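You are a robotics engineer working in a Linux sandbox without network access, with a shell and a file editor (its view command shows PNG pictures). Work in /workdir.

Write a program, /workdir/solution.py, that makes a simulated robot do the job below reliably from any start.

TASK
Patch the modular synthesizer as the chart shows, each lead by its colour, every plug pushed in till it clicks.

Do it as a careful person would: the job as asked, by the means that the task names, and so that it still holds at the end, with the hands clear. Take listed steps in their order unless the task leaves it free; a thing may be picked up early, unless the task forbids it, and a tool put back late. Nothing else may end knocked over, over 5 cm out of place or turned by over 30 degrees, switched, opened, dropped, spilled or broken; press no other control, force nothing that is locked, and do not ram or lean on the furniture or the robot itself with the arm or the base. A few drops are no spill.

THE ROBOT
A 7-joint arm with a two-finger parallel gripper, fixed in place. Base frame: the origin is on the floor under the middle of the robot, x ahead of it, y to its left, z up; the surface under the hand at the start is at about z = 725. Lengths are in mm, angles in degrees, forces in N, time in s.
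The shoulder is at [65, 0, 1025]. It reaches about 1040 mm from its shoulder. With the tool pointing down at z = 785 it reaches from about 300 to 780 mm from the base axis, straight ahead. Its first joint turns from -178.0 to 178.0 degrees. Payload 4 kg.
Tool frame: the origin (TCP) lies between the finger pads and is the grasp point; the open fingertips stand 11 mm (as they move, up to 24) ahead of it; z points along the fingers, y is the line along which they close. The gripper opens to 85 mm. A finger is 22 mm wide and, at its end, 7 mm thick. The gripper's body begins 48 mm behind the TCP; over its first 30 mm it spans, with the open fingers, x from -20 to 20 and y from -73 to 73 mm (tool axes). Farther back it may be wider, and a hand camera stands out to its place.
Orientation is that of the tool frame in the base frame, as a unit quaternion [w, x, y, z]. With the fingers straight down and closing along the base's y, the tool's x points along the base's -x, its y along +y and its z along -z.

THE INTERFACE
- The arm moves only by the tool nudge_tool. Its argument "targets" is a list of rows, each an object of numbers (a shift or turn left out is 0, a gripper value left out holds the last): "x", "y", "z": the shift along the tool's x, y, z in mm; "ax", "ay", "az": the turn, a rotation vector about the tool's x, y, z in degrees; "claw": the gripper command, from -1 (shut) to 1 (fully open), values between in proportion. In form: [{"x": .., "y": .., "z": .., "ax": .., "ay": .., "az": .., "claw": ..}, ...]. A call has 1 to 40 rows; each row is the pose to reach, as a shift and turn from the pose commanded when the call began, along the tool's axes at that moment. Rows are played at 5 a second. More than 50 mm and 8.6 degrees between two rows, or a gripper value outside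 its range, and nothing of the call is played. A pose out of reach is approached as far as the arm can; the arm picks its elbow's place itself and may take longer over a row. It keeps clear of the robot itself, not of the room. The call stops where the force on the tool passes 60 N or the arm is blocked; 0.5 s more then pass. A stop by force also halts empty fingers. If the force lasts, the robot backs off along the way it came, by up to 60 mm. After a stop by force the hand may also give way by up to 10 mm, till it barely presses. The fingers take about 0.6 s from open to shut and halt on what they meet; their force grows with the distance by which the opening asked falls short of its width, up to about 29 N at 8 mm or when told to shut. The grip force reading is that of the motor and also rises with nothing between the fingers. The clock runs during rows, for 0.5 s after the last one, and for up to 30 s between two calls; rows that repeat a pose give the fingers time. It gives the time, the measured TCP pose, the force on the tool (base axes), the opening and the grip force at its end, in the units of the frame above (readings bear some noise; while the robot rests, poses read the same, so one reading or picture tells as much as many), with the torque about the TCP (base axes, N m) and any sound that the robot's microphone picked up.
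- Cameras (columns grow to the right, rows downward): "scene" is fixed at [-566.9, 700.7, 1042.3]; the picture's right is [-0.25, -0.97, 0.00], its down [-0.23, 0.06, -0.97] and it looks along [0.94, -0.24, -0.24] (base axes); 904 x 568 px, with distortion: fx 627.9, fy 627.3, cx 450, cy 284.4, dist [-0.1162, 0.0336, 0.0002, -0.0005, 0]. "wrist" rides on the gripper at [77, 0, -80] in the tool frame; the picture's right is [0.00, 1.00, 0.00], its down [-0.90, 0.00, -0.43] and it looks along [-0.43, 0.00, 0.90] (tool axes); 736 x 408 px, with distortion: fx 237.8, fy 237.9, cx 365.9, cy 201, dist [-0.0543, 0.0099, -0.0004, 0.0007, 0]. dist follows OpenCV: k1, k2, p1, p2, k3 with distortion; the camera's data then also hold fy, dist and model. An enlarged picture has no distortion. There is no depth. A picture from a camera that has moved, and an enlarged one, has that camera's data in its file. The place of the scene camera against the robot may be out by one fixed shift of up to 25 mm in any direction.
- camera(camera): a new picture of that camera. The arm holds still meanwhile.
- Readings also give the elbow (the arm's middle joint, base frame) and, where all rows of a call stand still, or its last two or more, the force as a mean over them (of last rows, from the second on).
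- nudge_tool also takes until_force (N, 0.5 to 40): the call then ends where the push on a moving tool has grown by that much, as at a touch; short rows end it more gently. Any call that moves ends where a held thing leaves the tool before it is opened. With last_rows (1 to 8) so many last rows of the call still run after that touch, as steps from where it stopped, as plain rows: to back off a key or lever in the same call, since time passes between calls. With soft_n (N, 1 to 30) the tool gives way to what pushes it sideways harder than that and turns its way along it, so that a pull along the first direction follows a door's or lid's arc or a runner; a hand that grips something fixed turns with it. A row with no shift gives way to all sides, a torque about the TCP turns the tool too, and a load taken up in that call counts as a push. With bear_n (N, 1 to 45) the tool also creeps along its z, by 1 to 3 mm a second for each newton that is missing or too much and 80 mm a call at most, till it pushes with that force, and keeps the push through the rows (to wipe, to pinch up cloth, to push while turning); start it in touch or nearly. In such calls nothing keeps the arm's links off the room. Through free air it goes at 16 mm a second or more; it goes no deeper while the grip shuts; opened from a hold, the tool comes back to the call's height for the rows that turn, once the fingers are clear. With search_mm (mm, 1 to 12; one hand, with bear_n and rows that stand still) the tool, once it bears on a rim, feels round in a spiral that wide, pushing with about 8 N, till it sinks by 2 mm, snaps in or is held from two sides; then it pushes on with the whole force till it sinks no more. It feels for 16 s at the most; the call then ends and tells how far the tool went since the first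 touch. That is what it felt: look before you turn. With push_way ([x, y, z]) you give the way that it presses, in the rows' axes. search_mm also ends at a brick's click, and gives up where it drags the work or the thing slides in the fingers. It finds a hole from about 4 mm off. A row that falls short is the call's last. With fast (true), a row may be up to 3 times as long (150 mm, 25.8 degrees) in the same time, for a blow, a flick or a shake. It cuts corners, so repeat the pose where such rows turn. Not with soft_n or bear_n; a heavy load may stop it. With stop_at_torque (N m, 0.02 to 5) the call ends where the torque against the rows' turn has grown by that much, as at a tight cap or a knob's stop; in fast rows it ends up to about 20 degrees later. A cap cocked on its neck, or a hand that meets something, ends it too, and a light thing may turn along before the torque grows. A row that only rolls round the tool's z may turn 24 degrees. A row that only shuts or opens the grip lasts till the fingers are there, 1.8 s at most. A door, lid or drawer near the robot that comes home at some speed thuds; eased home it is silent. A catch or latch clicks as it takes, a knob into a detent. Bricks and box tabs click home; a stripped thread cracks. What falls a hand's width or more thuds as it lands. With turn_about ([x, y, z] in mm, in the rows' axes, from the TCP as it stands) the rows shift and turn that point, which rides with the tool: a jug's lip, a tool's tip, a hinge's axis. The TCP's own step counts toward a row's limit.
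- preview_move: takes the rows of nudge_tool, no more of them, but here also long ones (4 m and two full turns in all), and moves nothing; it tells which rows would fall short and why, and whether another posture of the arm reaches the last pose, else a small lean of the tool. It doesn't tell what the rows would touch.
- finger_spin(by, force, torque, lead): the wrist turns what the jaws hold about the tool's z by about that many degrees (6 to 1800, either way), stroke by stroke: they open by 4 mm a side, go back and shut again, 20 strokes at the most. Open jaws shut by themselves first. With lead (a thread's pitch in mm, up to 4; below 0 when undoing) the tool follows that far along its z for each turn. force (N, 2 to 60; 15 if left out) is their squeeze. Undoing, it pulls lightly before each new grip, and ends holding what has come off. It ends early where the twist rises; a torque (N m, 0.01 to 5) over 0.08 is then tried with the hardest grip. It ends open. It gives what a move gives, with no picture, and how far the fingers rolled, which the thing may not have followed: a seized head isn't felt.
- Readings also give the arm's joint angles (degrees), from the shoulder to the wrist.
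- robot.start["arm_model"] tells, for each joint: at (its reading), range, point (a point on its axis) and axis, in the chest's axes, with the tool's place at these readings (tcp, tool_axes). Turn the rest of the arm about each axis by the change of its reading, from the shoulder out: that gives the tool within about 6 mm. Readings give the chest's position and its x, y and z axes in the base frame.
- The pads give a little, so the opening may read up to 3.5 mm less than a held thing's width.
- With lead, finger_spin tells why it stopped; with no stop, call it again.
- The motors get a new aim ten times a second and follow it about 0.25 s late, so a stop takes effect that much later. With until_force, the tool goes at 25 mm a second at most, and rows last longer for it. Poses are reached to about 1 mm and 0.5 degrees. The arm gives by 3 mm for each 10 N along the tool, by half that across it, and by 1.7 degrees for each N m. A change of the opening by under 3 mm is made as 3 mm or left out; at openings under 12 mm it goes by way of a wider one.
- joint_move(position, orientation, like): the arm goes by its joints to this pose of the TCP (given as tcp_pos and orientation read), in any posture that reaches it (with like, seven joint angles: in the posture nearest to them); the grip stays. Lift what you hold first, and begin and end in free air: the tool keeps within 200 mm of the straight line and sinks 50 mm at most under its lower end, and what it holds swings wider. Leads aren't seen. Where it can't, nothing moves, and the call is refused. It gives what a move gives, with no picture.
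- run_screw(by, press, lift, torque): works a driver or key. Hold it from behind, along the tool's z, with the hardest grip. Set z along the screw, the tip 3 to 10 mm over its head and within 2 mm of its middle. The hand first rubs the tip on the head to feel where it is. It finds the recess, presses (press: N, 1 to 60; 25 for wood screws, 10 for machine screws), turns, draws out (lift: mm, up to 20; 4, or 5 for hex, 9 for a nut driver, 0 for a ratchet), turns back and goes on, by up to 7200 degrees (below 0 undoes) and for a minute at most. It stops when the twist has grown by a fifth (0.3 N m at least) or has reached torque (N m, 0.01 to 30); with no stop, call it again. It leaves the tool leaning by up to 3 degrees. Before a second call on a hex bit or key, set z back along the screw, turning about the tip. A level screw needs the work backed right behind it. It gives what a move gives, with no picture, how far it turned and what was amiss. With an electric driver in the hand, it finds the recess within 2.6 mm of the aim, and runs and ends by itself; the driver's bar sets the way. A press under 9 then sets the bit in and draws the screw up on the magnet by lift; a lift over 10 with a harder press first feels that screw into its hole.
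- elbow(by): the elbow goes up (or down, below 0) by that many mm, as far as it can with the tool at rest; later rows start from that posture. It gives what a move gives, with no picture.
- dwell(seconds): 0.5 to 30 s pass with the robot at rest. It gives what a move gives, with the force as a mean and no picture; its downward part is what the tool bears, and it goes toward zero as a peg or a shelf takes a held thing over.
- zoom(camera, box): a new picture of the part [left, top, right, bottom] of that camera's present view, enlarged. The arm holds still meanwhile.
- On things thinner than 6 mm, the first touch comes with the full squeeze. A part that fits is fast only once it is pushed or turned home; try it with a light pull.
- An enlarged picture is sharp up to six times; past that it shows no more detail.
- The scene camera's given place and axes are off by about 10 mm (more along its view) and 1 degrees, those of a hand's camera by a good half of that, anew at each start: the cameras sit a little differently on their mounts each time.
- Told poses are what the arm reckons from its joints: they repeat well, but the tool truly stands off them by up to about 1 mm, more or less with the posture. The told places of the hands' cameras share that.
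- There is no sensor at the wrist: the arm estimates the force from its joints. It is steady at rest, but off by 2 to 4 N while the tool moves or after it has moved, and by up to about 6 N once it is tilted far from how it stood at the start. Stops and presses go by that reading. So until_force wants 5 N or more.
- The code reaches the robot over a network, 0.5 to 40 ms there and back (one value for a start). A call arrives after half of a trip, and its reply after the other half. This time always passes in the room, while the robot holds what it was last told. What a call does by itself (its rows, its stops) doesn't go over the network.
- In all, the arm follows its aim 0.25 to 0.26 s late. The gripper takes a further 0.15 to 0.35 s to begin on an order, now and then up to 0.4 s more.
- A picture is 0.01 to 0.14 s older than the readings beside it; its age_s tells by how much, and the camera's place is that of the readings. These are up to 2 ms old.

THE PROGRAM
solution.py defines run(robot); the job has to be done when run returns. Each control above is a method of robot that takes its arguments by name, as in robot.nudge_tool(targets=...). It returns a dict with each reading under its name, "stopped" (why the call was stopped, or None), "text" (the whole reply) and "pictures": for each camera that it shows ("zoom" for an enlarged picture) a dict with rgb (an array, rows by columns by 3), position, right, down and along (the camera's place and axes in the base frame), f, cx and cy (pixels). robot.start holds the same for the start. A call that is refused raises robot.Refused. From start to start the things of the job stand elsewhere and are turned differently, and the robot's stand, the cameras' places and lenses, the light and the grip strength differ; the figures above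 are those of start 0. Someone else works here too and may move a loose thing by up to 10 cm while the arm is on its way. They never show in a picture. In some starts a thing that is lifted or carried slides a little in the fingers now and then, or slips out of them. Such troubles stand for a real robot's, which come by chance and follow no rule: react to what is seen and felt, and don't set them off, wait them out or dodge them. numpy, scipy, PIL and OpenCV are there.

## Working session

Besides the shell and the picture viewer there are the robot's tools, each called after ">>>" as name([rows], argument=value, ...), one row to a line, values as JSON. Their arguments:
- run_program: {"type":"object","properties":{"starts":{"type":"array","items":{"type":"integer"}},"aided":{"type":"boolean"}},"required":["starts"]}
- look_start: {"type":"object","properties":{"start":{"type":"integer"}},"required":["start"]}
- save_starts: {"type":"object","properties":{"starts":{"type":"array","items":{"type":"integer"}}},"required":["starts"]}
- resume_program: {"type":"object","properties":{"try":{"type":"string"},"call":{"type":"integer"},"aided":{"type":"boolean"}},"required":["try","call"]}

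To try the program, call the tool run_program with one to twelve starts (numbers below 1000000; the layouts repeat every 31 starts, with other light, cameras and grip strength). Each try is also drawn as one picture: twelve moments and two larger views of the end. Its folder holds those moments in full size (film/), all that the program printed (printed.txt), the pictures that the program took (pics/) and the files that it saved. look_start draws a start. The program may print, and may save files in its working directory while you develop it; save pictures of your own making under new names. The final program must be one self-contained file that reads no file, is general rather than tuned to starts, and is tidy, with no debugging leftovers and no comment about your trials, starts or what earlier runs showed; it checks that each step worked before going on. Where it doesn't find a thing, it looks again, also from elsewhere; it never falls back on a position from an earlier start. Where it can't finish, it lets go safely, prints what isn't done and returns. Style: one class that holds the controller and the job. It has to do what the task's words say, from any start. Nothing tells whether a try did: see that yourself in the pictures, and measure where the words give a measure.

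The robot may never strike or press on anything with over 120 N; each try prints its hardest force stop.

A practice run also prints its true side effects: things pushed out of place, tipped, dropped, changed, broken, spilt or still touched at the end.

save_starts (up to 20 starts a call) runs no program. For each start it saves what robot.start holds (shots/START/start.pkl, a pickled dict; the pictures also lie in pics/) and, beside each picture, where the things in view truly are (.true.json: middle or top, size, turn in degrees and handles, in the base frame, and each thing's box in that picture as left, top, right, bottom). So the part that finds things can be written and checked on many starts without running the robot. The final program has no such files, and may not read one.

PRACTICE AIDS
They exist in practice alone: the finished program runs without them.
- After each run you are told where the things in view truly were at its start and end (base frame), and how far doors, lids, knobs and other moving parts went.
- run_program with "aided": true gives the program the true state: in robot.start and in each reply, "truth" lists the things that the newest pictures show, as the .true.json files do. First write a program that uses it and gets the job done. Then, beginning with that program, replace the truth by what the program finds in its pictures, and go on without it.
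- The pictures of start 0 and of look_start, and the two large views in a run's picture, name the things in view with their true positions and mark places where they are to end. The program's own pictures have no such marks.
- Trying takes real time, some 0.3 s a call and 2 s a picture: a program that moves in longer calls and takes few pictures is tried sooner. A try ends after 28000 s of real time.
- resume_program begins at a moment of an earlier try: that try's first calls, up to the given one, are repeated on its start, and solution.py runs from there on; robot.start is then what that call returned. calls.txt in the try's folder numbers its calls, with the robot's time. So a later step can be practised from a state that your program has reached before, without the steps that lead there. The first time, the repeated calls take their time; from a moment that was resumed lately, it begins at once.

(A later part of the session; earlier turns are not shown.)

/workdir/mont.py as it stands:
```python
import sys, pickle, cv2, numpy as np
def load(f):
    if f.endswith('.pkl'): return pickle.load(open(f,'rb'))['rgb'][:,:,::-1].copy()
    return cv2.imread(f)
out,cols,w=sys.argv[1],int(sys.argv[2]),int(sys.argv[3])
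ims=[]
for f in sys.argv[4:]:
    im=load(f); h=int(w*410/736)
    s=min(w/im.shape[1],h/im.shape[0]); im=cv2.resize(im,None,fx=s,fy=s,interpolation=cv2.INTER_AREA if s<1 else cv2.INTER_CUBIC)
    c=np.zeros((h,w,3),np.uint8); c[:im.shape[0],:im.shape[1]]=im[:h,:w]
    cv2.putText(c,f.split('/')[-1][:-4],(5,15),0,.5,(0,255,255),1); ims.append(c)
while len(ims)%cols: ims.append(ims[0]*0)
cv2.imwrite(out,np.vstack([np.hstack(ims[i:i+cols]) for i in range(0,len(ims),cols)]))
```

View /workdir/v/m.jpg

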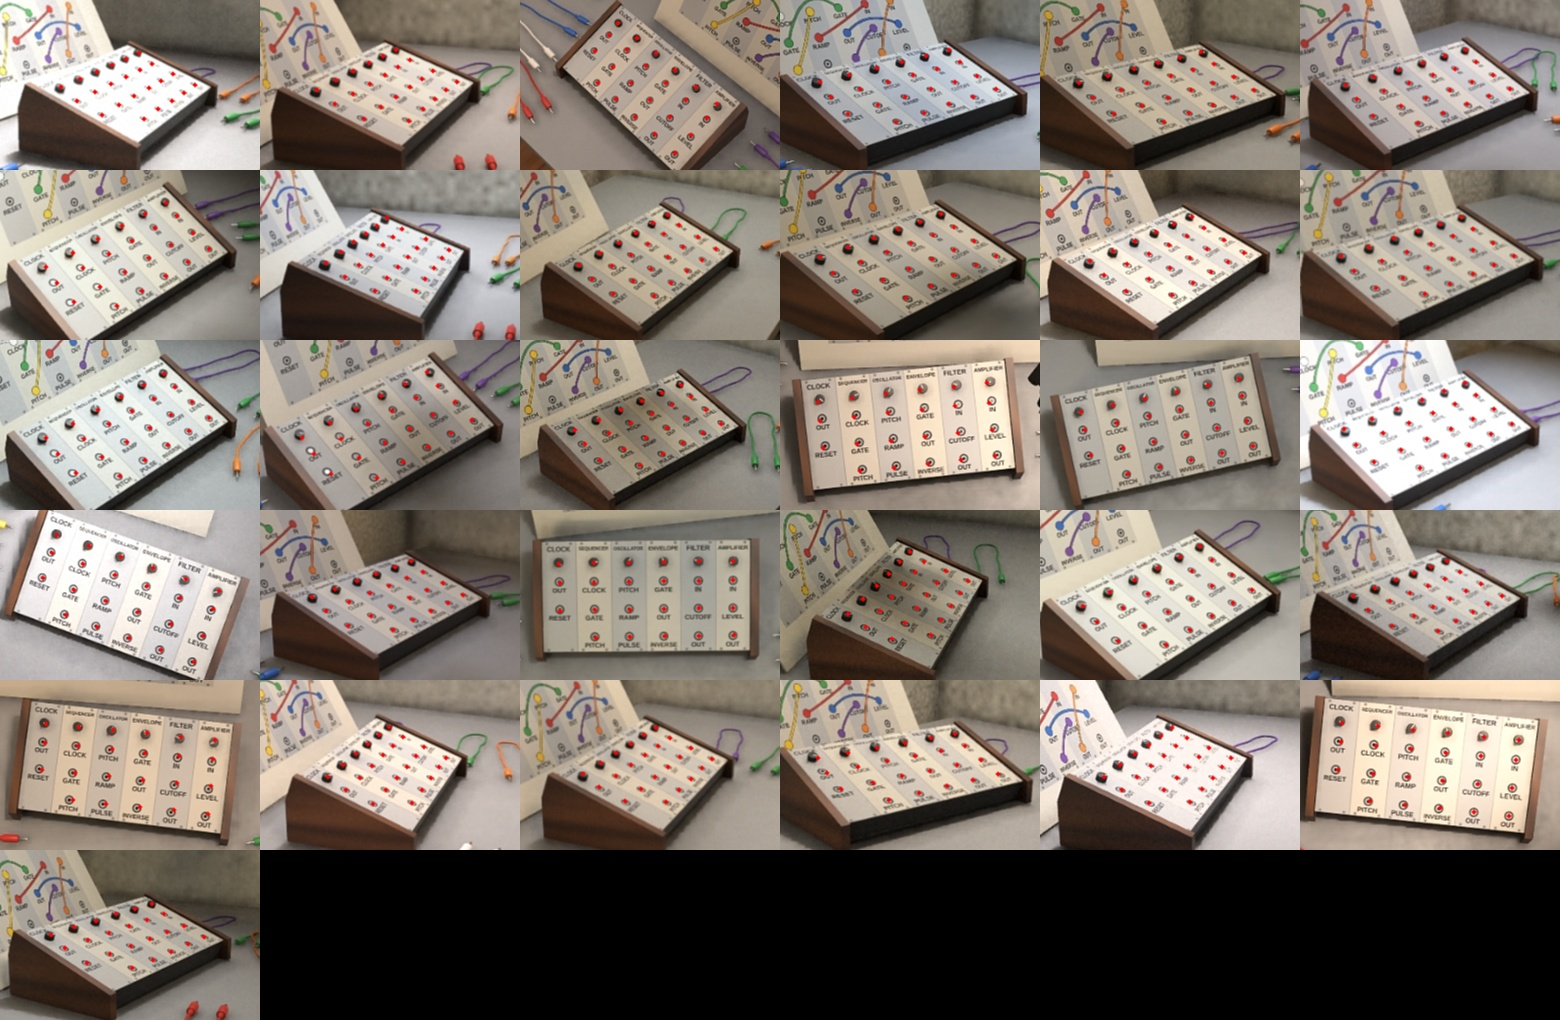

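```bash
cd /workdir && cat > core.py <<'EOF'
import numpy as np
import cv2
from scipy.optimize import least_squares
from scipy.spatial.transform import Rotation

UP = np.array([0., 0., 1.])

SLOPE = np.radians(20)
PANEL_OVER_TABLE = 56.
TABLE_GUESS = 725.
JACKS = {(c, r): np.array([50 * (c - 2.5), 40. * (1 - r), 0.])
         for c in range(6) for r in range(3) if (c, r) != (0, 2)}
KNOBS = np.array([[50 * (c - 2.5), 68., 6.] for c in range(6)])


def unit(v):
    v = np.asarray(v, float)
    return v / np.maximum(np.linalg.norm(v, axis=-1, keepdims=True), 1e-9)


def turn(rotvec):
    return Rotation.from_rotvec(rotvec).as_matrix()


def rotvec(matrix):
    return Rotation.from_matrix(matrix).as_rotvec()


def frame(z, x):
    z = unit(z)
    x = unit(x - z * np.dot(x, z))
    return np.column_stack([x, np.cross(z, x), z])


def level_axes(yaw):
    back = np.array([np.cos(yaw), np.sin(yaw), 0.])
    return np.column_stack([np.cross(back, UP), back, UP])


def panel_axes(yaw):
    return level_axes(yaw) @ turn([SLOPE, 0, 0])


def project(view, points):
    v = (points - view['eye']) @ view['axes']
    depth = np.maximum(v[..., 2], 1)
    x, y = v[..., 0] / depth, v[..., 1] / depth
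    if 'dist' in view:
        k1, k2, p1, p2, k3 = view['dist']
        r = np.minimum(x * x + y * y, 6)
        s = 1 + r * (k1 + r * (k2 + r * k3))
        x, y = (x * s + 2 * p1 * x * y + p2 * (r + 2 * x * x),
                y * s + p1 * (r + 2 * y * y) + 2 * p2 * x * y)
    return np.stack([view['cx'] + view['f'] * x, view['cy'] + view.get('fy', view['f']) * y], -1)


def sample(image, view, points, outside=0.):
    uv = project(view, points).astype(np.float32)
    shape = uv.shape[:-1]
    count = int(np.prod(shape))
    width = min(count, 1024)
    flat = np.resize(uv.reshape(-1, 2), (-(-count // width), width, 2))
    values = cv2.remap(image, flat, None, cv2.INTER_LINEAR, borderValue=(outside,) * 4)
    return values.reshape((-1,) + image.shape[2:])[:count].reshape(shape + image.shape[2:])


def sheet(origin, a, b, along_a, along_b):
    return origin + along_a[None, :, None] * a + along_b[:, None, None] * b


def disc(size):
    return cv2.getStructuringElement(cv2.MORPH_ELLIPSE, (size, size))


class Core:
    def __init__(self, robot):
        self.robot = robot
        self.reading = robot.start
        self.aim = self.pose()
        self.grip = 1.
        model = robot.start['arm_model']
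        chest = np.array(robot.start['chest position'])
        axes = np.array(robot.start['chest axes']).T
        self.joint_zero = np.array(model['at'])
        self.joint_range = np.array(model['range'])
        self.joint_points = np.array(model['point']) @ axes.T + chest
        self.joint_axes = unit(np.array(model['axis']) @ axes.T)
        self.tool_zero = axes @ model['tcp'] + chest, axes @ np.array(model['tool_axes']).T
        self.mount_error = np.zeros(6)
        wrist = self.make_view(robot.start['pictures']['wrist'], True)
        self.lens = {k: wrist[k] for k in ('f', 'fy', 'cx', 'cy', 'dist') if k in wrist}
        self.size = wrist['rgb'].shape[1::-1]
        p, r = self.aim
        self.told_mount = r.T @ (wrist['eye'] - p), r.T @ wrist['axes']
        self.origin = self.yaw = None

    # ---- arm

    def pose(self):
        w, x, y, z = self.reading['orientation']
        return np.array(self.reading['tcp_pos'], float), Rotation.from_quat([x, y, z, w]).as_matrix()

    def joints(self):
        return np.array(self.reading['joint angles'], float)

    def forward(self, q):
        steps = turn(self.joint_axes * np.radians(q - self.joint_zero)[:, None])
        r, t = np.eye(3), np.zeros(3)
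        points, axes = np.empty((7, 3)), np.empty((7, 3))
        for i in range(7):
            points[i], axes[i] = r @ self.joint_points[i] + t, r @ self.joint_axes[i]
            r = r @ steps[i]
            t = points[i] - r @ self.joint_points[i]
        return r @ self.tool_zero[0] + t, r @ self.tool_zero[1], points, axes

    def inverse(self, p, r, q, margin=4, rounds=40):
        low, high = self.joint_range[:, 0] + margin, self.joint_range[:, 1] - margin
        q = np.clip(q, low, high)
        for _ in range(rounds):
            t, rt, points, axes = self.forward(q)
            error = np.r_[(p - t) / 300, rotvec(r @ rt.T)]
            if np.linalg.norm(error) < 3e-3:
                return q
            jac = np.vstack([np.cross(axes, t - points).T / 300, axes.T])
            for _ in range(2):
                dq = np.degrees(jac.T @ np.linalg.solve(jac @ jac.T + 2e-3 * np.eye(6), error))
                stuck = ((q <= low) & (dq < 0)) | ((q >= high) & (dq > 0))
                if not stuck.any():
                    break
                jac[:, stuck] = 0
            q = np.clip(q + dq * min(1, 25 / max(np.abs(dq).max(), 1e-6)), low, high)
        return None

    def rows(self, poses, step, swing):
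        """Poses along straight lines through the given ones, from the commanded pose on."""
        out = []
        p0, r0 = self.aim
        for p, r in poses:
            w = rotvec(r0.T @ r)
            n = int(np.ceil(max(1, np.linalg.norm(p - p0) / step, np.degrees(np.linalg.norm(w)) / swing)))
            out += [(p0 + (p - p0) * i / n, r0 @ turn(w * i / n)) for i in range(1, n + 1)]
            p0, r0 = p, r
        return out

    def relative(self, poses):
        p0, r0 = self.aim
        keys = 'x', 'y', 'z', 'ax', 'ay', 'az'
        return [dict(zip(keys, map(float, np.r_[r0.T @ (p - p0), np.degrees(rotvec(r0.T @ r))])))
                for p, r in poses]

    def move(self, *poses, step=35., swing=7., settle=0, **options):
        path = self.rows(poses, step, swing) + [poses[-1]] * settle
        for i in range(0, len(path), 20):
            part = path[i:i + 20]
            self.reading = self.robot.nudge_tool(targets=self.relative(part), **options)
            self.aim = part[-1]
            if self.reading['stopped']:
                self.aim = self.pose()
                return False
        return True

    def fingers(self, opening):
        self.grip = float(np.clip(opening / 42.5 - 1, -1, 1))
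        self.reading = self.robot.nudge_tool(targets=[{'claw': self.grip}])
        return self.reading['opening']

    def jump(self, p, r, q):
        x, y, z, w = Rotation.from_matrix(r).as_quat()
        self.reading = self.robot.joint_move(position=[float(v) for v in p], like=[float(v) for v in q],
                                             orientation=[float(v) for v in (w, x, y, z)])
        self.aim = p, r

    # ---- cameras

    def make_view(self, picture, on_hand):
        view = {k: picture[k] for k in ('rgb', 'f', 'fy', 'cx', 'cy', 'dist') if k in picture}
        u, _, vt = np.linalg.svd(np.column_stack([picture['right'], picture['down'], picture['along']]))
        view['eye'], view['axes'] = np.array(picture['position'], float), u @ vt
        view['told'] = view['eye'], view['axes']
        return self.corrected(view, self.mount_error) if on_hand else view

    @staticmethod
    def corrected(view, error):
        eye, axes = view['told']
        return dict(view, eye=eye + axes @ error[:3], axes=axes @ turn(error[3:]))

    def camera_at(self, p, r):
        told = p + r @ self.told_mount[0], r @ self.told_mount[1]
        return self.corrected(dict(self.lens, told=told), self.mount_error)

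    def looking(self, eye, target, top):
        along = unit(target - eye)
        down = unit(along * np.dot(top, along) - top)
        r = np.column_stack([np.cross(down, along), down, along]) @ self.told_mount[1].T
        return eye - r @ self.told_mount[0], r

    def picture(self):
        return self.make_view(self.robot.camera(camera='wrist')['pictures']['wrist'], True)

    def close_up(self, point, half_width):
        camera = self.camera_at(*self.pose())
        depth = max((point - camera['eye']) @ camera['axes'][:, 2], 30)
        size = np.array(self.size, float)
        half = size / 2 * np.clip(camera['f'] * half_width / depth / (size[0] / 2), 1 / 6, 0.9)
        middle = np.clip(project(camera, point), half, size - half)
        box = [int(round(v)) for v in np.r_[middle - half, middle + half]]
        return self.make_view(self.robot.zoom(camera='wrist', box=box)['pictures']['zoom'], True)

    # ---- the synthesizer

    def on_panel(self, local):
        return self.origin + np.asarray(local, float) @ panel_axes(self.yaw).T

    def on_table(self, local):
        return self.origin - UP * PANEL_OVER_TABLE + np.asarray(local, float) @ level_axes(self.yaw).T

    def search_panel(self, view, heights):
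        grey = view['rgb'].astype(np.float32).mean(2)
        ground = cv2.morphologyEx(grey, cv2.MORPH_CLOSE, disc(17))
        dark = np.minimum(cv2.GaussianBlur((ground - grey) / (ground + 10), (0, 0), 1.3), 0.35)
        dull = (1 - cv2.GaussianBlur(grey, (0, 0), 1.3) / (ground + 1)
                + np.clip(0.5 - ground / np.percentile(grey, 98), 0, 1)).astype(np.float32)
        marks = np.vstack([list(JACKS.values()), KNOBS])
        blank = np.array([(50 * (c - 2), v, 0) for c in range(5) for v in (-40, 0, 40, 68)]
                         + [(-125, -40, 0)] * 3 + [(u, v, 0) for u in (-143, 143) for v in (0, 40)], float)
        points = np.vstack([marks, blank])
        kinds = [(round(z, 1), i < len(marks)) for i, z in enumerate((points @ panel_axes(0).T)[:, 2])]
        cell, rim = 3., 60
        xs, ys = np.arange(-300, 1000, cell), np.arange(-950, 950, cell)
        best = (-1,)
        for height in heights:
            planes = {}
            for z, marked in set(kinds):
                grid = sheet(UP * (height + z), np.eye(3)[0], np.eye(3)[1], xs, ys)
                planes[z, marked] = (sample(dark, view, grid) / len(marks) if marked
                                     else -sample(dull, view, grid, 0.1) / len(blank))
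            for yaw in np.radians(np.arange(-90, 91, 2.)):
                shifts = np.round((points @ panel_axes(yaw).T)[:, :2] / cell).astype(int)
                score = np.zeros((len(ys) - 2 * rim, len(xs) - 2 * rim), np.float32)
                for (i, j), kind in zip(shifts, kinds):
                    score += planes[kind][rim + j:len(ys) - rim + j, rim + i:len(xs) - rim + i]
                j, i = np.unravel_index(score.argmax(), score.shape)
                if score[j, i] > best[0]:
                    best = score[j, i], np.array([xs[i + rim], ys[j + rim], height]), yaw
        return best

    def find_rings(self, view, reach, jacks=JACKS, least=0.6):
        """Where the printed rings round the jacks lie in the picture: {jack: (column, row)}."""
        cell = 0.25
        ticks = np.arange(-8, 8.01, cell)
        radius = np.hypot(*np.meshgrid(ticks, ticks))
        pattern = cv2.GaussianBlur(((radius < 4.3) | (radius > 6.5)).astype(np.float32), (0, 0), 1.2)
        mask = ((radius > 4.7) & (radius < 7.9)).astype(np.float32)
        grey = np.log(view['rgb'].astype(np.float32).mean(2) + 12)
        ticks = np.arange(-8 - reach, 8.01 + reach, cell)
        u, v, _ = panel_axes(self.yaw).T
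        found = {}
        for jack in jacks:
            middle = self.on_panel(JACKS[jack])
            patch = sample(grey, view, sheet(middle, u, v, ticks, ticks), -1)
            if np.mean(patch < 0) > 0.3:
                continue
            match = np.nan_to_num(cv2.matchTemplate(patch, pattern, cv2.TM_CCOEFF_NORMED, mask=mask), posinf=0)
            j, i = np.unravel_index(match.argmax(), match.shape)
            if match[j, i] < least or not (0 < i < len(match) - 1 and 0 < j < len(match) - 1):
                continue
            offset = [k + 0.5 * (a - c) / (a - 2 * b + c - 1e-9) for k, (a, b, c)
                      in ((i, match[j, i - 1:i + 2]), (j, match[j - 1:j + 2, i]))]
            du, dv = np.array(offset) * cell - reach
            found[jack] = project(view, middle + du * u + dv * v)
        return found

    def fit_panel(self, sightings):
        """Fits the panel's place and the hand camera's mount to the rings seen from several poses."""
        def residuals(x):
            out = [(x[2:3] - TABLE_GUESS - PANEL_OVER_TABLE) / 2, x[4:7] / 6, x[7:10] / 0.012]
            for k, (view, rings) in enumerate(sightings):
                slack = x[10 + 6 * k:16 + 6 * k]
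                points = x[:3] + np.array([JACKS[j] for j in rings]) @ panel_axes(x[3]).T
                seen = project(self.corrected(view, x[4:10] + slack), points)
                out += [(seen - np.array(list(rings.values()))).ravel() / 0.3, slack[:3] / 0.5, slack[3:] / 0.002]
            return np.concatenate(out)

        x = np.r_[self.origin, self.yaw, self.mount_error, np.zeros(6 * len(sightings))]
        scale = np.r_[1, 1, 1, 0.005, [1, 1, 1, 0.005, 0.005, 0.005] * (len(sightings) + 1)]
        x = least_squares(residuals, x, x_scale=scale).x
        fit = least_squares(residuals, x, x_scale=scale, loss='soft_l1', f_scale=2)
        self.origin, self.yaw, self.mount_error = fit.x[:3], fit.x[3], fit.x[4:10]
        self.fit = fit
        return np.median(np.abs(fit.fun))
EOF
cat > solution.py <<'EOF'
import sys, os, time, pickle
sys.path.insert(0,'/workdir')
from core import *
def run(robot):
    t0=time.time()
    c=Core(robot); save={'views':[],'cal':[]}
    s,c.origin,c.yaw=c.search_panel(c.make_view(robot.start['pictures']['scene'],False),781+np.arange(-30,31,10.))
    c.origin[2]=781
    L=level_axes(c.yaw)
    def go(eye,tgt,top):
        L=level_axes(c.yaw)
        p,r=c.looking(c.on_table(eye),c.on_table(tgt),L@np.array(top,float))
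        ok=c.move((p,r),settle=2); e=c.pose()
        print(ok,(e[0]-p).round(1),c.joints(),c.reading['stopped'])
    p,r=c.looking(c.on_table([0,-60,380]),c.on_table([0,-10,56]),L[:,1])
    q=c.inverse(p,r,np.array([-np.degrees(np.arctan2(p[1],p[0]))*-1,20,0,90,0,60,0.]))
    print(q); c.jump(p,r,q); c.move((p,r),settle=2); print(c.joints(),c.reading['t'])
    v=c.picture(); save['views'].append(v)
    s,c.origin,c.yaw=c.search_panel(v,[781.]); print(s,c.origin,np.degrees(c.yaw))
    S=[]
    for eye,top in (([0,-50,290],[0,1,0]),([-110,-60,270],[-1,1,0]),([-40,-40,290],[-1,0,0]),([0,-130,250],[0,1,0]),([40,-40,290],[1,0,0]),([110,-60,270],[1,1,0]),([0,10,290],[0,1,0])):
        go(eye,[0,0,56],top)
        v=c.close_up(c.origin,190); R=c.find_rings(v,12 if not S else 6); S.append((v,R)); res=c.fit_panel(S)
        print(len(R),res.round(2),c.origin.round(1),np.degrees(c.yaw).round(2),c.mount_error[:3].round(1),np.degrees(c.mount_error[3:]).round(2))
    print(c.fit.x[10:].reshape(-1,6)[:,:3].round(1))
    save['cal']=S
    go([0,-20,300],[0,170,130],[0,1,0]); save['views'].append(c.picture()); save['views'].append(c.close_up(c.on_table([0,190,140]),200))
    go([-100,-20,330],[0,170,130],[0,1,0]); save['views'].append(c.close_up(c.on_table([0,190,140]),260))
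    for u in (-240,-290,240,200):
        go([u,-30,330],[u,-30,0],[0,1,0]); save['views'].append(c.picture()); save['views'].append(c.close_up(c.on_table([np.sign(u)*260,-30,0]),330))
    save.update(origin=c.origin,yaw=c.yaw,mount=c.mount_error,tool=c.told_mount)
    pickle.dump(save,open('survey.pkl','wb')); print('real',time.time()-t0)
EOF
python3 -c "
import pickle
for s in (0,1,12): print(pickle.load(open(f'shots/{s}/start.pkl','rb'))['joint angles'])"
```

```text
[94.1, 25.3, -18.9, 80.8, 8.3, 75.2, 66.5]
[17.2, 17.7, -22.2, 84.3, 6.8, 79.3, 140.3]
[-80.5, 18.5, 0.4, 91.6, -0.1, 70.0, -99.1]
```

>>> run_program(starts=[0,2,12], aided=true)

```text
start 0: the program ran to its end; ended at 40 s after 34 calls; force stops 0; side effects: none; picture: runs/009_start0/film.png
truly, at the start (base frame, mm): patch lead middle [-40.0, 581.0, 728.0]; patch plug middle [54.0, 517.0, 731.0], turned 174.0 degrees; patch plug middle [70.0, 552.0, 731.0], turned -129.0 degrees; patch lead middle [136.0, 780.0, 728.0]; patch plug middle [180.0, 676.0, 731.0], turned 51.0 degrees; patch plug middle [212.0, 696.0, 731.0], turned 85.0 degrees; patch lead middle [288.0, 158.0, 728.0]; patch plug middle [221.0, 249.0, 731.0], turned 176.0 degrees; patch plug middle [255.0, 266.0, 731.0], turned -177.0 degrees; patch lead middle [-111.0, 497.0, 724.0]; patch plug middle [-5.0, 458.0, 731.0], turned -100.0 degrees; patch plug middle [1.0, 495.0, 731.0], turned -100.0 degrees; patch lead middle [527.0, 227.0, 728.0]; patch lead middle [54.0, 694.0, 728.0]; patch plug middle [106.0, 594.0, 731.0], turned 58.0 degrees; patch plug middle [136.0, 616.0, 731.0], turned 58.0 degrees
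truly, at the end (base frame, mm): patch lead middle [-40.0, 581.0, 728.0]; patch plug middle [54.0, 517.0, 731.0], turned 174.0 degrees; patch plug middle [70.0, 552.0, 731.0], turned -129.0 degrees; patch lead middle [136.0, 780.0, 728.0]; patch plug middle [180.0, 676.0, 731.0], turned 51.0 degrees; patch plug middle [212.0, 696.0, 731.0], turned 85.0 degrees; patch lead middle [288.0, 158.0, 728.0]; patch plug middle [221.0, 249.0, 731.0], turned 176.0 degrees; patch plug middle [255.0, 266.0, 731.0], turned -177.0 degrees; patch lead middle [-111.0, 497.0, 724.0]; patch plug middle [-5.0, 458.0, 731.0], turned -100.0 degrees; patch plug middle [1.0, 495.0, 731.0], turned -100.0 degrees; patch lead middle [527.0, 227.0, 728.0]; patch lead middle [54.0, 694.0, 728.0]; patch plug middle [106.0, 594.0, 731.0], turned 58.0 degrees; patch plug middle [136.0, 616.0, 731.0], turned 58.0 degrees
[ 67.19669459  -3.73690451 -10.25294514 131.45129461  38.03501787
  27.33316764 -61.90414997]
[ 94.   24.7 -18.1  81.9   8.6  74.2  64. ] 5.2
0.19597107 [252. 412. 781.] 48.00000000000001
True [-232.9   60.6   31.7] [ 84.9  24.8 -19.5  98.1   6.2  58.2  72.1] None
13 0.03 [256.9 408.6 780.8] 47.65 [-0.   0.6 -1.4] [-0.   -0.64 -0.25]
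True [-213.4    0.4   29.5] [ 81.4  18.4 -30.4 109.6  17.6  49.7 108.8] None
11 0.06 [260.3 408.8 780.8] 47.64 [0.5 3.7 0. ] [ 0.04 -0.66 -0.23]
True [-317.7   63.7    5.2] [100.5  49.7 -30.4  66.7  31.2  98.3 133.4] None
16 0.06 [259.9 408.1 780.3] 47.45 [1.  3.2 0.4] [ 0.03 -0.76 -0.07]
True [-163.2   98.9   59.2] [ 58.7  29.7 -26.6 100.1 -14.1  56.  103.6] None
3 0.06 [259.9 408.3 780.3] 47.49 [1.  3.3 0.4] [ 0.02 -0.75 -0.09]
True [-299.6   24.6    6.8] [ 96.   34.7 -45.4 103.2  55.5  73.  -73.9] None
16 0.07 [260.  408.5 780.6] 47.56 [0.6 3.2 0.1] [ 0.02 -0.68 -0.16]
True [-275.2  139.3   28.6] [ 69.7  48.6 -62.1  78.9  39.1  83.8  -5.2] None
6 0.07 [260.  408.4 780.6] 47.53 [0.7 3.2 0.1] [ 0.   -0.68 -0.14]
True [-295.2   49.2   10.7] [ 74.9  48.9 -69.6  90.9  52.3  85.   25.5] None
17 0.06 [260.  408.4 780.5] 47.54 [0.7 3.2 0.2] [-0.   -0.68 -0.14]
[[-0.1  0.1  0. ]
 [ 0.2 -0.   0. ]
 [ 0.  -0.1 -0. ]
 [-0.2  0.   0. ]
 [-0.  -0.1 -0. ]
 [-0.  -0.  -0. ]
 [ 0.1  0.1 -0. ]]
True [-402.2    4.   -29.3] [ 45.3  70.8 -88.3 105.1  48.7  50.6  38.3] None
True [-362.4  -77.2  -27.8] [ 41.9  57.8 -94.3 121.8  61.8  42.   36.9] None
True [-131.1 -231.4    5.1] [  43.5   38.5 -100.7  124.    46.    56.8   23. ] None
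True [ -94.2 -265.1    5. ] [  43.7   38.6 -100.6  123.8   45.9   57.    23.1] None
True [-541.7  500.7   74.6] [102.5  66.7 -69.8   1.7  59.7 101.7  81.7] None
True [-506.9  434.9   67.7] [ 87.5  60.9 -73.3  36.1  54.7  91.   64.9] None
real 62.989142179489136

start 2: the program crashed; ended at 0 s after 0 calls; force stops 0; side effects: none; picture: runs/009_start2/film.png
truly, at the start (base frame, mm): patch lead middle [370.0, 327.0, 728.0]; patch plug middle [341.0, 218.0, 731.0], turned 90.0 degrees; patch plug middle [379.0, 214.0, 731.0], turned 159.0 degrees; patch lead middle [602.0, 381.0, 728.0]; patch plug middle [553.0, 279.0, 731.0], turned 2.0 degrees; patch plug middle [590.0, 269.0, 731.0], turned 36.0 degrees; patch lead middle [423.0, -327.0, 728.0]; patch plug middle [410.0, -215.0, 731.0], turned 147.0 degrees; patch plug middle [448.0, -217.0, 731.0], turned 153.0 degrees; patch lead middle [306.0, 245.0, 728.0]; patch plug middle [264.0, 140.0, 731.0], turned 143.0 degrees; patch plug middle [301.0, 132.0, 731.0], turned 154.0 degrees; patch lead middle [511.0, -323.0, 728.0]; patch plug middle [499.0, -210.0, 731.0], turned 29.0 degrees; patch plug middle [537.0, -212.0, 731.0], turned 20.0 degrees; patch lead middle [447.0, 338.0, 728.0]
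truly, at the end (base frame, mm): patch lead middle [370.0, 327.0, 728.0]; patch plug middle [341.0, 218.0, 731.0], turned 90.0 degrees; patch plug middle [379.0, 214.0, 731.0], turned 159.0 degrees; patch lead middle [602.0, 381.0, 728.0]; patch plug middle [553.0, 279.0, 731.0], turned 2.0 degrees; patch plug middle [590.0, 269.0, 731.0], turned 36.0 degrees; patch lead middle [423.0, -327.0, 728.0]; patch plug middle [410.0, -215.0, 731.0], turned 147.0 degrees; patch plug middle [448.0, -217.0, 731.0], turned 153.0 degrees; patch lead middle [306.0, 245.0, 728.0]; patch plug middle [264.0, 140.0, 731.0], turned 143.0 degrees; patch plug middle [301.0, 132.0, 731.0], turned 154.0 degrees; patch lead middle [511.0, -323.0, 728.0]; patch plug middle [499.0, -210.0, 731.0], turned 29.0 degrees; patch plug middle [537.0, -212.0, 731.0], turned 20.0 degrees; patch lead middle [447.0, 338.0, 728.0]
None
Traceback (most recent call last):
  File "solution.py", line 17, in run
    print(q); c.jump(p,r,q); c.move((p,r),settle=2); print(c.joints(),c.reading['t'])
              ~~~~~~^^^^^^^
  File "/workdir/core.py", line 169, in jump
    self.reading = self.robot.joint_move(position=[float(v) for v in p], like=[float(v) for v in q],
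                                                                                                 ^
TypeError: 'NoneType' object is not iterable

start 12: the program ran to its end; ended at 44 s after 34 calls; force stops 0; side effects: none; picture: runs/009_start12/film.png
truly, at the start (base frame, mm): patch lead middle [641.0, -77.0, 729.0]; patch plug middle [543.0, -133.0, 731.0], turned 130.0 degrees; patch plug middle [567.0, -163.0, 731.0], turned 130.0 degrees; patch lead middle [757.0, -235.0, 728.0]; patch plug middle [702.0, -333.0, 731.0], turned -1.0 degrees; patch plug middle [738.0, -346.0, 731.0], turned 32.0 degrees; patch lead middle [146.0, -563.0, 728.0]; patch plug middle [215.0, -473.0, 731.0], turned 124.0 degrees; patch plug middle [241.0, -501.0, 731.0], turned 107.0 degrees; patch lead middle [492.0, -50.0, 728.0]; patch plug middle [423.0, -140.0, 731.0], turned 128.0 degrees; patch plug middle [456.0, -157.0, 731.0], turned 139.0 degrees; patch lead middle [238.0, -650.0, 728.0]; patch plug middle [346.0, -615.0, 731.0], turned -38.0 degrees; patch lead middle [694.0, -87.0, 728.0]; patch plug middle [630.0, -180.0, 731.0], turned 9.0 degrees
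truly, at the end (base frame, mm): patch lead middle [641.0, -77.0, 729.0]; patch plug middle [543.0, -133.0, 731.0], turned 130.0 degrees; patch plug middle [567.0, -163.0, 731.0], turned 130.0 degrees; patch lead middle [757.0, -235.0, 728.0]; patch plug middle [702.0, -333.0, 731.0], turned -1.0 degrees; patch plug middle [738.0, -346.0, 731.0], turned 32.0 degrees; patch lead middle [146.0, -563.0, 728.0]; patch plug middle [215.0, -473.0, 731.0], turned 124.0 degrees; patch plug middle [241.0, -501.0, 731.0], turned 107.0 degrees; patch lead middle [492.0, -50.0, 728.0]; patch plug middle [423.0, -140.0, 731.0], turned 128.0 degrees; patch plug middle [456.0, -157.0, 731.0], turned 139.0 degrees; patch lead middle [238.0, -650.0, 728.0]; patch plug middle [328.0, -581.0, 731.0], turned -30.0 degrees; patch plug middle [346.0, -615.0, 731.0], turned -38.0 degrees; patch lead middle [694.0, -87.0, 728.0]
[-33.94856325   2.56398991   4.80938462 124.56975239  18.46748125
  20.12336988 -26.89935792]
[-41.9   2.7  -3.8 124.4  20.9  20.4 -29.6] 8.2
0.18428561 [ 441. -359.  781.] -50.0
True [0.4 0.2 0.3] [ -4.8  19.2  40.8 134.9  40.9  -9.5 -53. ] None
17 0.09 [ 439.7 -363.3  779.9] -49.37 [ -0.   -2.1 -16.2] [-0.04  0.3  -0.06]
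True [-0.2  0.6 -0.4] [ -8.3  19.5  21.4 125.7  56.7  14.2 -25.7] None
15 0.07 [ 441.  -359.   779.6] -49.47 [ -3.8   0.3 -16.4] [-0.07  0.35  0.04]
True [-0.5  0.4  0.4] [-91.7  42.2 -61.4  97.4  28.6  49.5  66.9] None
12 0.08 [ 440.3 -357.8  780.5] -49.47 [ -4.1   1.3 -17.5] [-0.09  0.34  0.01]
True [ 14.7 -24.2  17.6] [-85.5  31.7 -40.1 144.7   0.6 -34.3  42.1] None
15 0.09 [ 440.4 -357.9  780.4] -49.35 [ -4.2   1.3 -17.3] [-0.07  0.37 -0.11]
True [42.8 16.2 -3.6] [ -35.8   38.8  -23.8   86.1 -135.2  -69.9   65.9] None
13 0.09 [ 440.2 -357.8  780.4] -49.39 [ -4.3   1.4 -17.5] [-0.08  0.39 -0.07]
True [ 53.9 -15.3  15.4] [ -85.9   33.2  -55.8  106.3 -139.5  -37.9  122.6] None
17 0.09 [ 440.3 -357.8  780.4] -49.37 [ -4.3   1.4 -17.5] [-0.07  0.39 -0.09]
True [44.9  9.   0.2] [ -69.6   40.9  -58.4   97.2 -125.2  -58.8  152.7] None
15 0.09 [ 440.3 -357.8  780.3] -49.38 [ -4.3   1.4 -17.4] [-0.07  0.39 -0.08]
[[ 0.1  0.  -0.1]
 [-0.1 -0.1  0. ]
 [-0.  -0.   0.3]
 [ 0.  -0.1  0.1]
 [-0.   0.  -0.2]
 [ 0.   0.  -0.1]
 [ 0.   0.1 -0.1]]
True [ 65.3  34.6 -13.4] [-89.6  62.5 -69.4 129.7 -21.6 -49.8  82.5] None
True [ 47.8  47.9 -22.8] [-64.8  45.6 -60.5 131.6 -42.6 -64.1  93.6] None
True [-55.6  64.6 -40. ] [ -43.9   45.5  -71.8  103.5 -115.2  -72.1  112. ] None
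True [-76.6  77.5 -49.5] [ -35.2   47.1  -68.9  100.7 -115.1  -73.4  107.2] None
True [148.3 -63.7  51.4] [ -89.5   74.8 -116.7   74.5  -84.6 -107.4  175.2] None
True [131.4 -54.7  44.9] [ -90.3   71.  -110.4   79.8  -91.7 -102.4  169.5] None
real 67.1179747581482
```

```bash
cd /workdir && python3 - <<'EOF'
import re
s=open('core.py').read()
a=s.index("        model = robot.start['arm_model']"); b=s.index("        self.mount_error = np.zeros(6)")
s=s[:a]+'''        model = robot.start['arm_model']
        points = np.array(model['point']) @ np.array(robot.start['chest axes']) + robot.start['chest position']
        self.joint_range = np.array(model['range'])
        self.shoulder = np.r_[points[0, :2], points[1, 2]]
        self.links = np.linalg.norm(np.diff([points[1], points[3], points[5], self.aim[0]], axis=0), axis=1)
        self.flange = np.eye(3)
        self.flange = self.forward(np.array(model['at']))[1].T @ self.aim[1]
'''+s[b:]
a=s.index("    def forward(self, q):"); b=s.index("    def rows(self")
s=s[:a]+'''    def forward(self, q):
        """TCP, tool axes, elbow and wrist for joint angles (any leading shape)."""
        q = np.radians(q)
        upper = about_z(q[..., 0]) @ about_y(q[..., 1])
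        fore = upper @ about_z(-q[..., 2]) @ about_y(q[..., 3])
        hand = fore @ about_z(-q[..., 4]) @ about_y(q[..., 5]) @ about_z(-q[..., 6])
        elbow = self.shoulder + self.links[0] * upper[..., 2]
        wrist = elbow + self.links[1] * fore[..., 2]
        return wrist + self.links[2] * hand[..., 2], hand @ self.flange, elbow, wrist

    def postures(self, p, r):
        """Joint angles [wrist flip, swivel] that reach a pose, and each one's room to the joints' ends."""
        a, b, c = self.links
        reach = p - c * r[:, 2] - self.shoulder
        span = np.linalg.norm(reach)
        line = reach / span
        bend = np.arccos(np.clip((span ** 2 - a * a - b * b) / (2 * a * b), -1, 1))
        lift = np.arctan2(b * np.sin(bend), a + b * np.cos(bend))
        high = unit(UP - line * line[2])
        out = np.cos(SWIVELS)[:, None] * high + np.sin(SWIVELS)[:, None] * np.cross(line, high)
        upper, hinge = np.cos(lift) * line + np.sin(lift) * out, np.cross(out, line)
        q1, q2 = np.arctan2(upper[:, 1], upper[:, 0]), np.arccos(upper[:, 2])
        heading = np.arctan2(line[1], line[0])
        behind = np.cos(q1 - heading) < -0.3
        q1, q2 = np.where(behind, q1 - np.pi * np.sign(q1), q1), np.where(behind, -q2, q2)
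        axes = about_z(q1) @ about_y(q2)
        q3 = np.arctan2(np.sum(hinge * axes[..., 0], 1), np.sum(hinge * axes[..., 1], 1))
        rest = np.swapaxes(axes @ about_z(-q3) @ about_y(bend), 1, 2) @ r @ self.flange.T
        both = []
        for side in (1, -1):
            both.append(np.column_stack([
                q1, q2, q3, np.full_like(q1, bend), -np.arctan2(side * rest[:, 1, 2], side * rest[:, 0, 2]),
                side * np.arccos(np.clip(rest[:, 2, 2], -1, 1)),
                -np.arctan2(side * rest[:, 2, 1], -side * rest[:, 2, 0])]))
        q = np.degrees(both)
        room = np.minimum(q - self.joint_range[:, 0], self.joint_range[:, 1] - q)
        room[..., 3] *= 3
        return q, room.min(-1)

'''+s[b:]
s=s.replace('''def frame(z, x):''','''def about_z(angle):
    c, s, o = np.cos(angle), np.sin(angle), np.zeros_like(angle)
    return np.stack([c, -s, o, s, c, o, o, o, o + 1], -1).reshape(np.shape(angle) + (3, 3))


def about_y(angle):
    c, s, o = np.cos(angle), np.sin(angle), np.zeros_like(angle)
    return np.stack([c, o, s, o, o + 1, o, -s, o, c], -1).reshape(np.shape(angle) + (3, 3))


def frame(z, x):''')
s=s.replace("UP = np.array([0., 0., 1.])\n","UP = np.array([0., 0., 1.])\nSWIVELS = np.radians(np.arange(-60, 61, 5.))\n")
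open('core.py','w').write(s)
EOF
cat > t.py <<'EOF'
from core import *
import pickle, time
class R: pass
for s in (0,1,5,12):
    r=R(); r.start=pickle.load(open(f'shots/{s}/start.pkl','rb')); c=Core(r)
    print(c.links,c.shoulder,c.flange.round(2).tolist())
    t=time.time(); q,room=c.postures(*c.aim); t=time.time()-t
    k=np.abs(q-c.joints()).max(-1); i=np.unravel_index(k.argmin(),k.shape); print(q[i].round(),c.joints(),np.degrees(SWIVELS[i[1]]),t)
    p,rr,e,w=c.forward(q); print(np.abs(p-c.aim[0]).max(),np.abs(rr-c.aim[1]).max(), c.forward(c.joints())[0]-c.aim[0])
EOF
python3 t.py; python3 -c "
import pickle,cv2
for s in (0,12):
    d=pickle.load(open(f'runs/009_start{s}/survey.pkl','rb')); cv2.imwrite(f'v/s{s}a.png',d['views'][0]['rgb'][:,:,::-1]); cv2.imwrite(f'v/s{s}b.png',d['cal'][0][0]['rgb'][:,:,::-1])
"; python3 mont.py v/m.jpg 2 640 v/s0a.png v/s0b.png v/s12a.png v/s12b.png; head -3 runs/009_start0/calls.txt; ls -l --time-style=full-iso runs/009_start*/survey.pkl
```

```text
[420.76951086 314.41331667 309.70044441] [ 6.0100e+01 -1.2000e-02  1.0249e+03] [[-1.0, 0.0, 0.0], [-0.0, -1.0, 0.0], [0.0, 0.0, 1.0]]
[ 93.  25. -20.  81.   9.  75.  66.] [ 94.1  25.3 -18.9  80.8   8.3  75.2  66.5] 10.0 0.0004379749298095703
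0.23130559957286323 6.800723256709221e-16 [ 1.17536342  4.0810747  -1.42998877]
[420.73128004 314.4458777  309.30029098] [6.0000e+01 2.0000e-01 1.0248e+03] [[-1.0, -0.0, 0.0], [0.0, -1.0, -0.0], [0.0, -0.0, 1.0]]
[ 14.  17. -27.  85.   8.  79. 139.] [ 17.2  17.7 -22.2  84.3   6.8  79.3 140.3] 10.0 0.0003840923309326172
0.2579658002551355 5.826944873572979e-16 [ 4.68410344  1.36334387 -1.71055968]
[420.89287236 314.41129115 309.4       ] [6.0200e+01 1.0000e-01 1.0247e+03] [[-1.0, -0.0, 0.0], [0.0, -1.0, -0.0], [0.0, -0.0, 1.0]]
[-44.  42. -88.  91.  42.  88. 135.] [-41.3  44.1 -87.8  88.9  44.2  89.2 133.8] 55.0 0.0003421306610107422
0.07997428083268687 7.294512216482474e-16 [15.08996265  1.90362317 -8.50799837]
[420.78051625 314.44281507 309.40010728] [6.0200e+01 1.2400e-01 1.0248e+03] [[-1.0, -0.0, 0.0], [0.0, -1.0, -0.0], [0.0, -0.0, 1.0]]
[-81.  19.   0.  92.   0.  70. -99.] [-80.5  18.5   0.4  91.6  -0.1  70.  -99.1] 0.0 0.0002892017364501953
0.30551980440964144 9.237402509576498e-16 [-1.3527824   0.14534634  0.07763681]
1 4.1 s joint_move
2 5.2 s nudge_tool
3 5.2 s camera
-rw-r--r-- 1 agent agent 17186938 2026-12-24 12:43:02.087689364 +0000 runs/009_start0/survey.pkl
-rw-r--r-- 1 agent agent 17188060 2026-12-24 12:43:05.443689213 +0000 runs/009_start12/survey.pkl
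```

View /workdir/v/m.jpg

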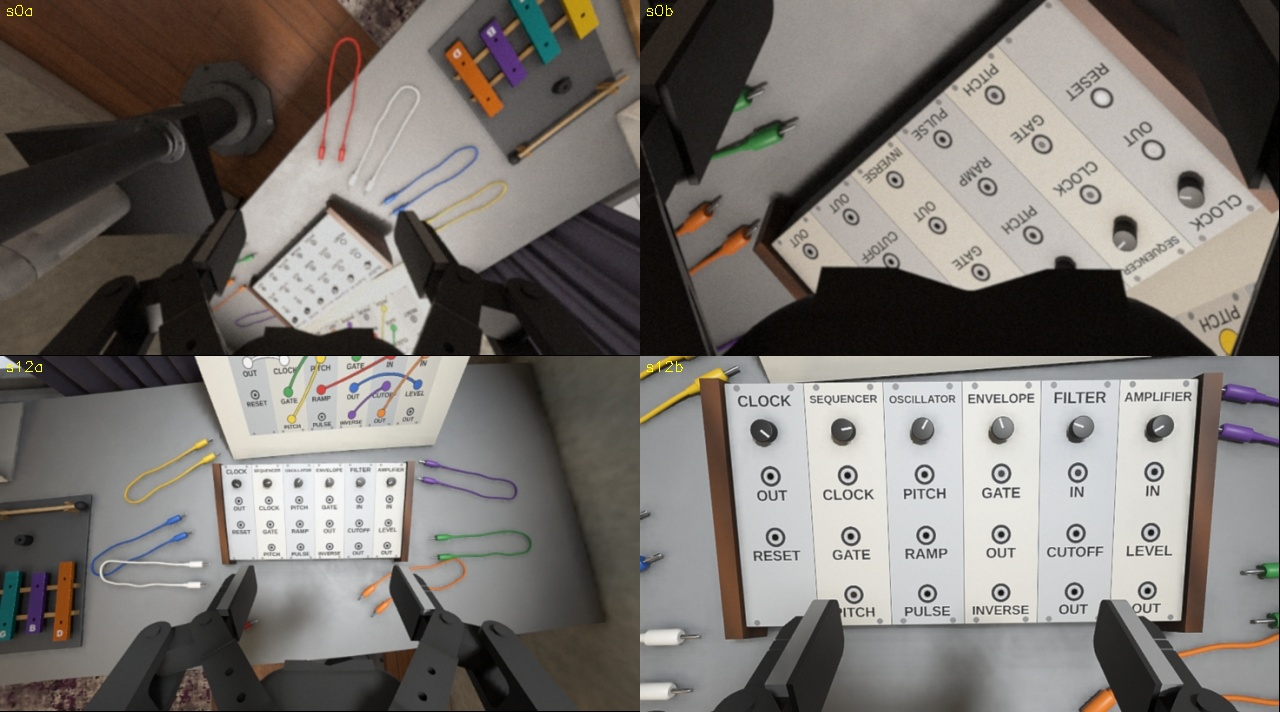

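```bash
cd /workdir && python3 - <<'EOF'
s=open('core.py').read()
s=s.replace('''            if self.reading['stopped']:
                self.aim = self.pose()
                return False
        return True
''','''            if self.reading['stopped'] or self.off(self.aim) > 12:
                self.aim = self.pose()
                return False
        return True

    def off(self, pose):
        p, r = self.pose()
        return np.linalg.norm(p - pose[0]) + 150 * np.linalg.norm(rotvec(r.T @ pose[1]))
''')
s=s.replace('''        self.aim = p, r

    # ---- cameras''','''        arrived = self.off((p, r)) < 12
        self.aim = (p, r) if arrived else self.pose()
        return arrived

    # ---- cameras''')
s=s.replace("x[4:7] / 6,","x[4:7] / [6, 6, 12],")
open('core.py','w').write(s)
EOF
cat > solution.py <<'EOF'
import sys, os, time, pickle
sys.path.insert(0,'/workdir')
from core import *
def run(robot):
    t0=time.time()
    c=Core(robot); save={'views':[],'cal':[]}
    s,c.origin,c.yaw=c.search_panel(c.make_view(robot.start['pictures']['scene'],False),781+np.arange(-30,31,10.))
    c.origin[2]=781
    log=open('log.txt','w')
    def go(eye,tgt,top):
        L=level_axes(c.yaw)
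        p,r=c.looking(c.on_table(eye),c.on_table(tgt),L@np.array(top,float))
        q,room=c.postures(p,r); cost=-np.minimum(room,25)+np.abs(np.degrees(SWIVELS))*.2+np.abs(q-c.joints()).max(-1)*.05
        i=np.unravel_index(cost.argmin(),cost.shape)
        pv=robot.preview_move(targets=c.relative([(p,r)]))
        print(eye,top,'room',room.max().round(),q[i].round(),pv['text'],[k for k in pv],file=log)
        if 'fall short' in pv['text'] and 'none' not in pv['text']:
            try: ok=c.jump(p,r,q[i]); print('jump',ok,c.reading['text'] if not ok else '',file=log)
            except robot.Refused as e: print('refused',e,file=log); return False
        ok=c.move((p,r),settle=2); e=c.pose()
        print('  ',ok,(e[0]-p).round(1),c.joints(),c.reading['stopped'],file=log); return ok
    go([0,-110,340],[0,-10,56],[0,-1,0])
    v=c.picture(); save['views'].append(v)
    s,c.origin,c.yaw=c.search_panel(v,[771.,781.,791.,801.]); print(s,c.origin,np.degrees(c.yaw),file=log)
    S=[]
    for eye,top in (([0,-90,290],[0,-1,0]),([-110,-60,280],[-1,-.7,0]),([-60,-10,300],[-1,0,0]),([-20,-160,250],[0,-1,0]),([110,-60,280],[1,-1.5,0])):
        go(eye,[0,10,56],top)
        v=c.close_up(c.origin,190); R=c.find_rings(v,12 if len(S)<2 else 8)
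        if len(R)<5: continue
        S.append((v,R)); res=c.fit_panel(S)
        print('      ',len(R),res.round(2),c.origin.round(1),np.degrees(c.yaw).round(2),c.mount_error[:3].round(1),np.degrees(c.mount_error[3:]).round(2),file=log)
    save['cal']=S
    go([0,-90,300],[0,120,130],[0,-1,0]); save['views'].append(c.picture()); save['views'].append(c.close_up(c.on_table([0,190,140]),200))
    go([-100,-90,330],[0,120,130],[0,-1,0]); save['views'].append(c.close_up(c.on_table([0,190,140]),260))
    for u in (-240,-290,230,190):
        go([u,-100,330],[u,-10,0],[0,-1,0]); save['views'].append(c.picture()); save['views'].append(c.close_up(c.on_table([np.sign(u)*260,-30,0]),330))
    save.update(origin=c.origin,yaw=c.yaw,mount=c.mount_error,tool=c.told_mount)
    pickle.dump(save,open('survey.pkl','wb')); print('real',time.time()-t0,c.mount_error[:3].round(1),c.origin.round(1)); log.close()
EOF
```

```text
(no output)
```

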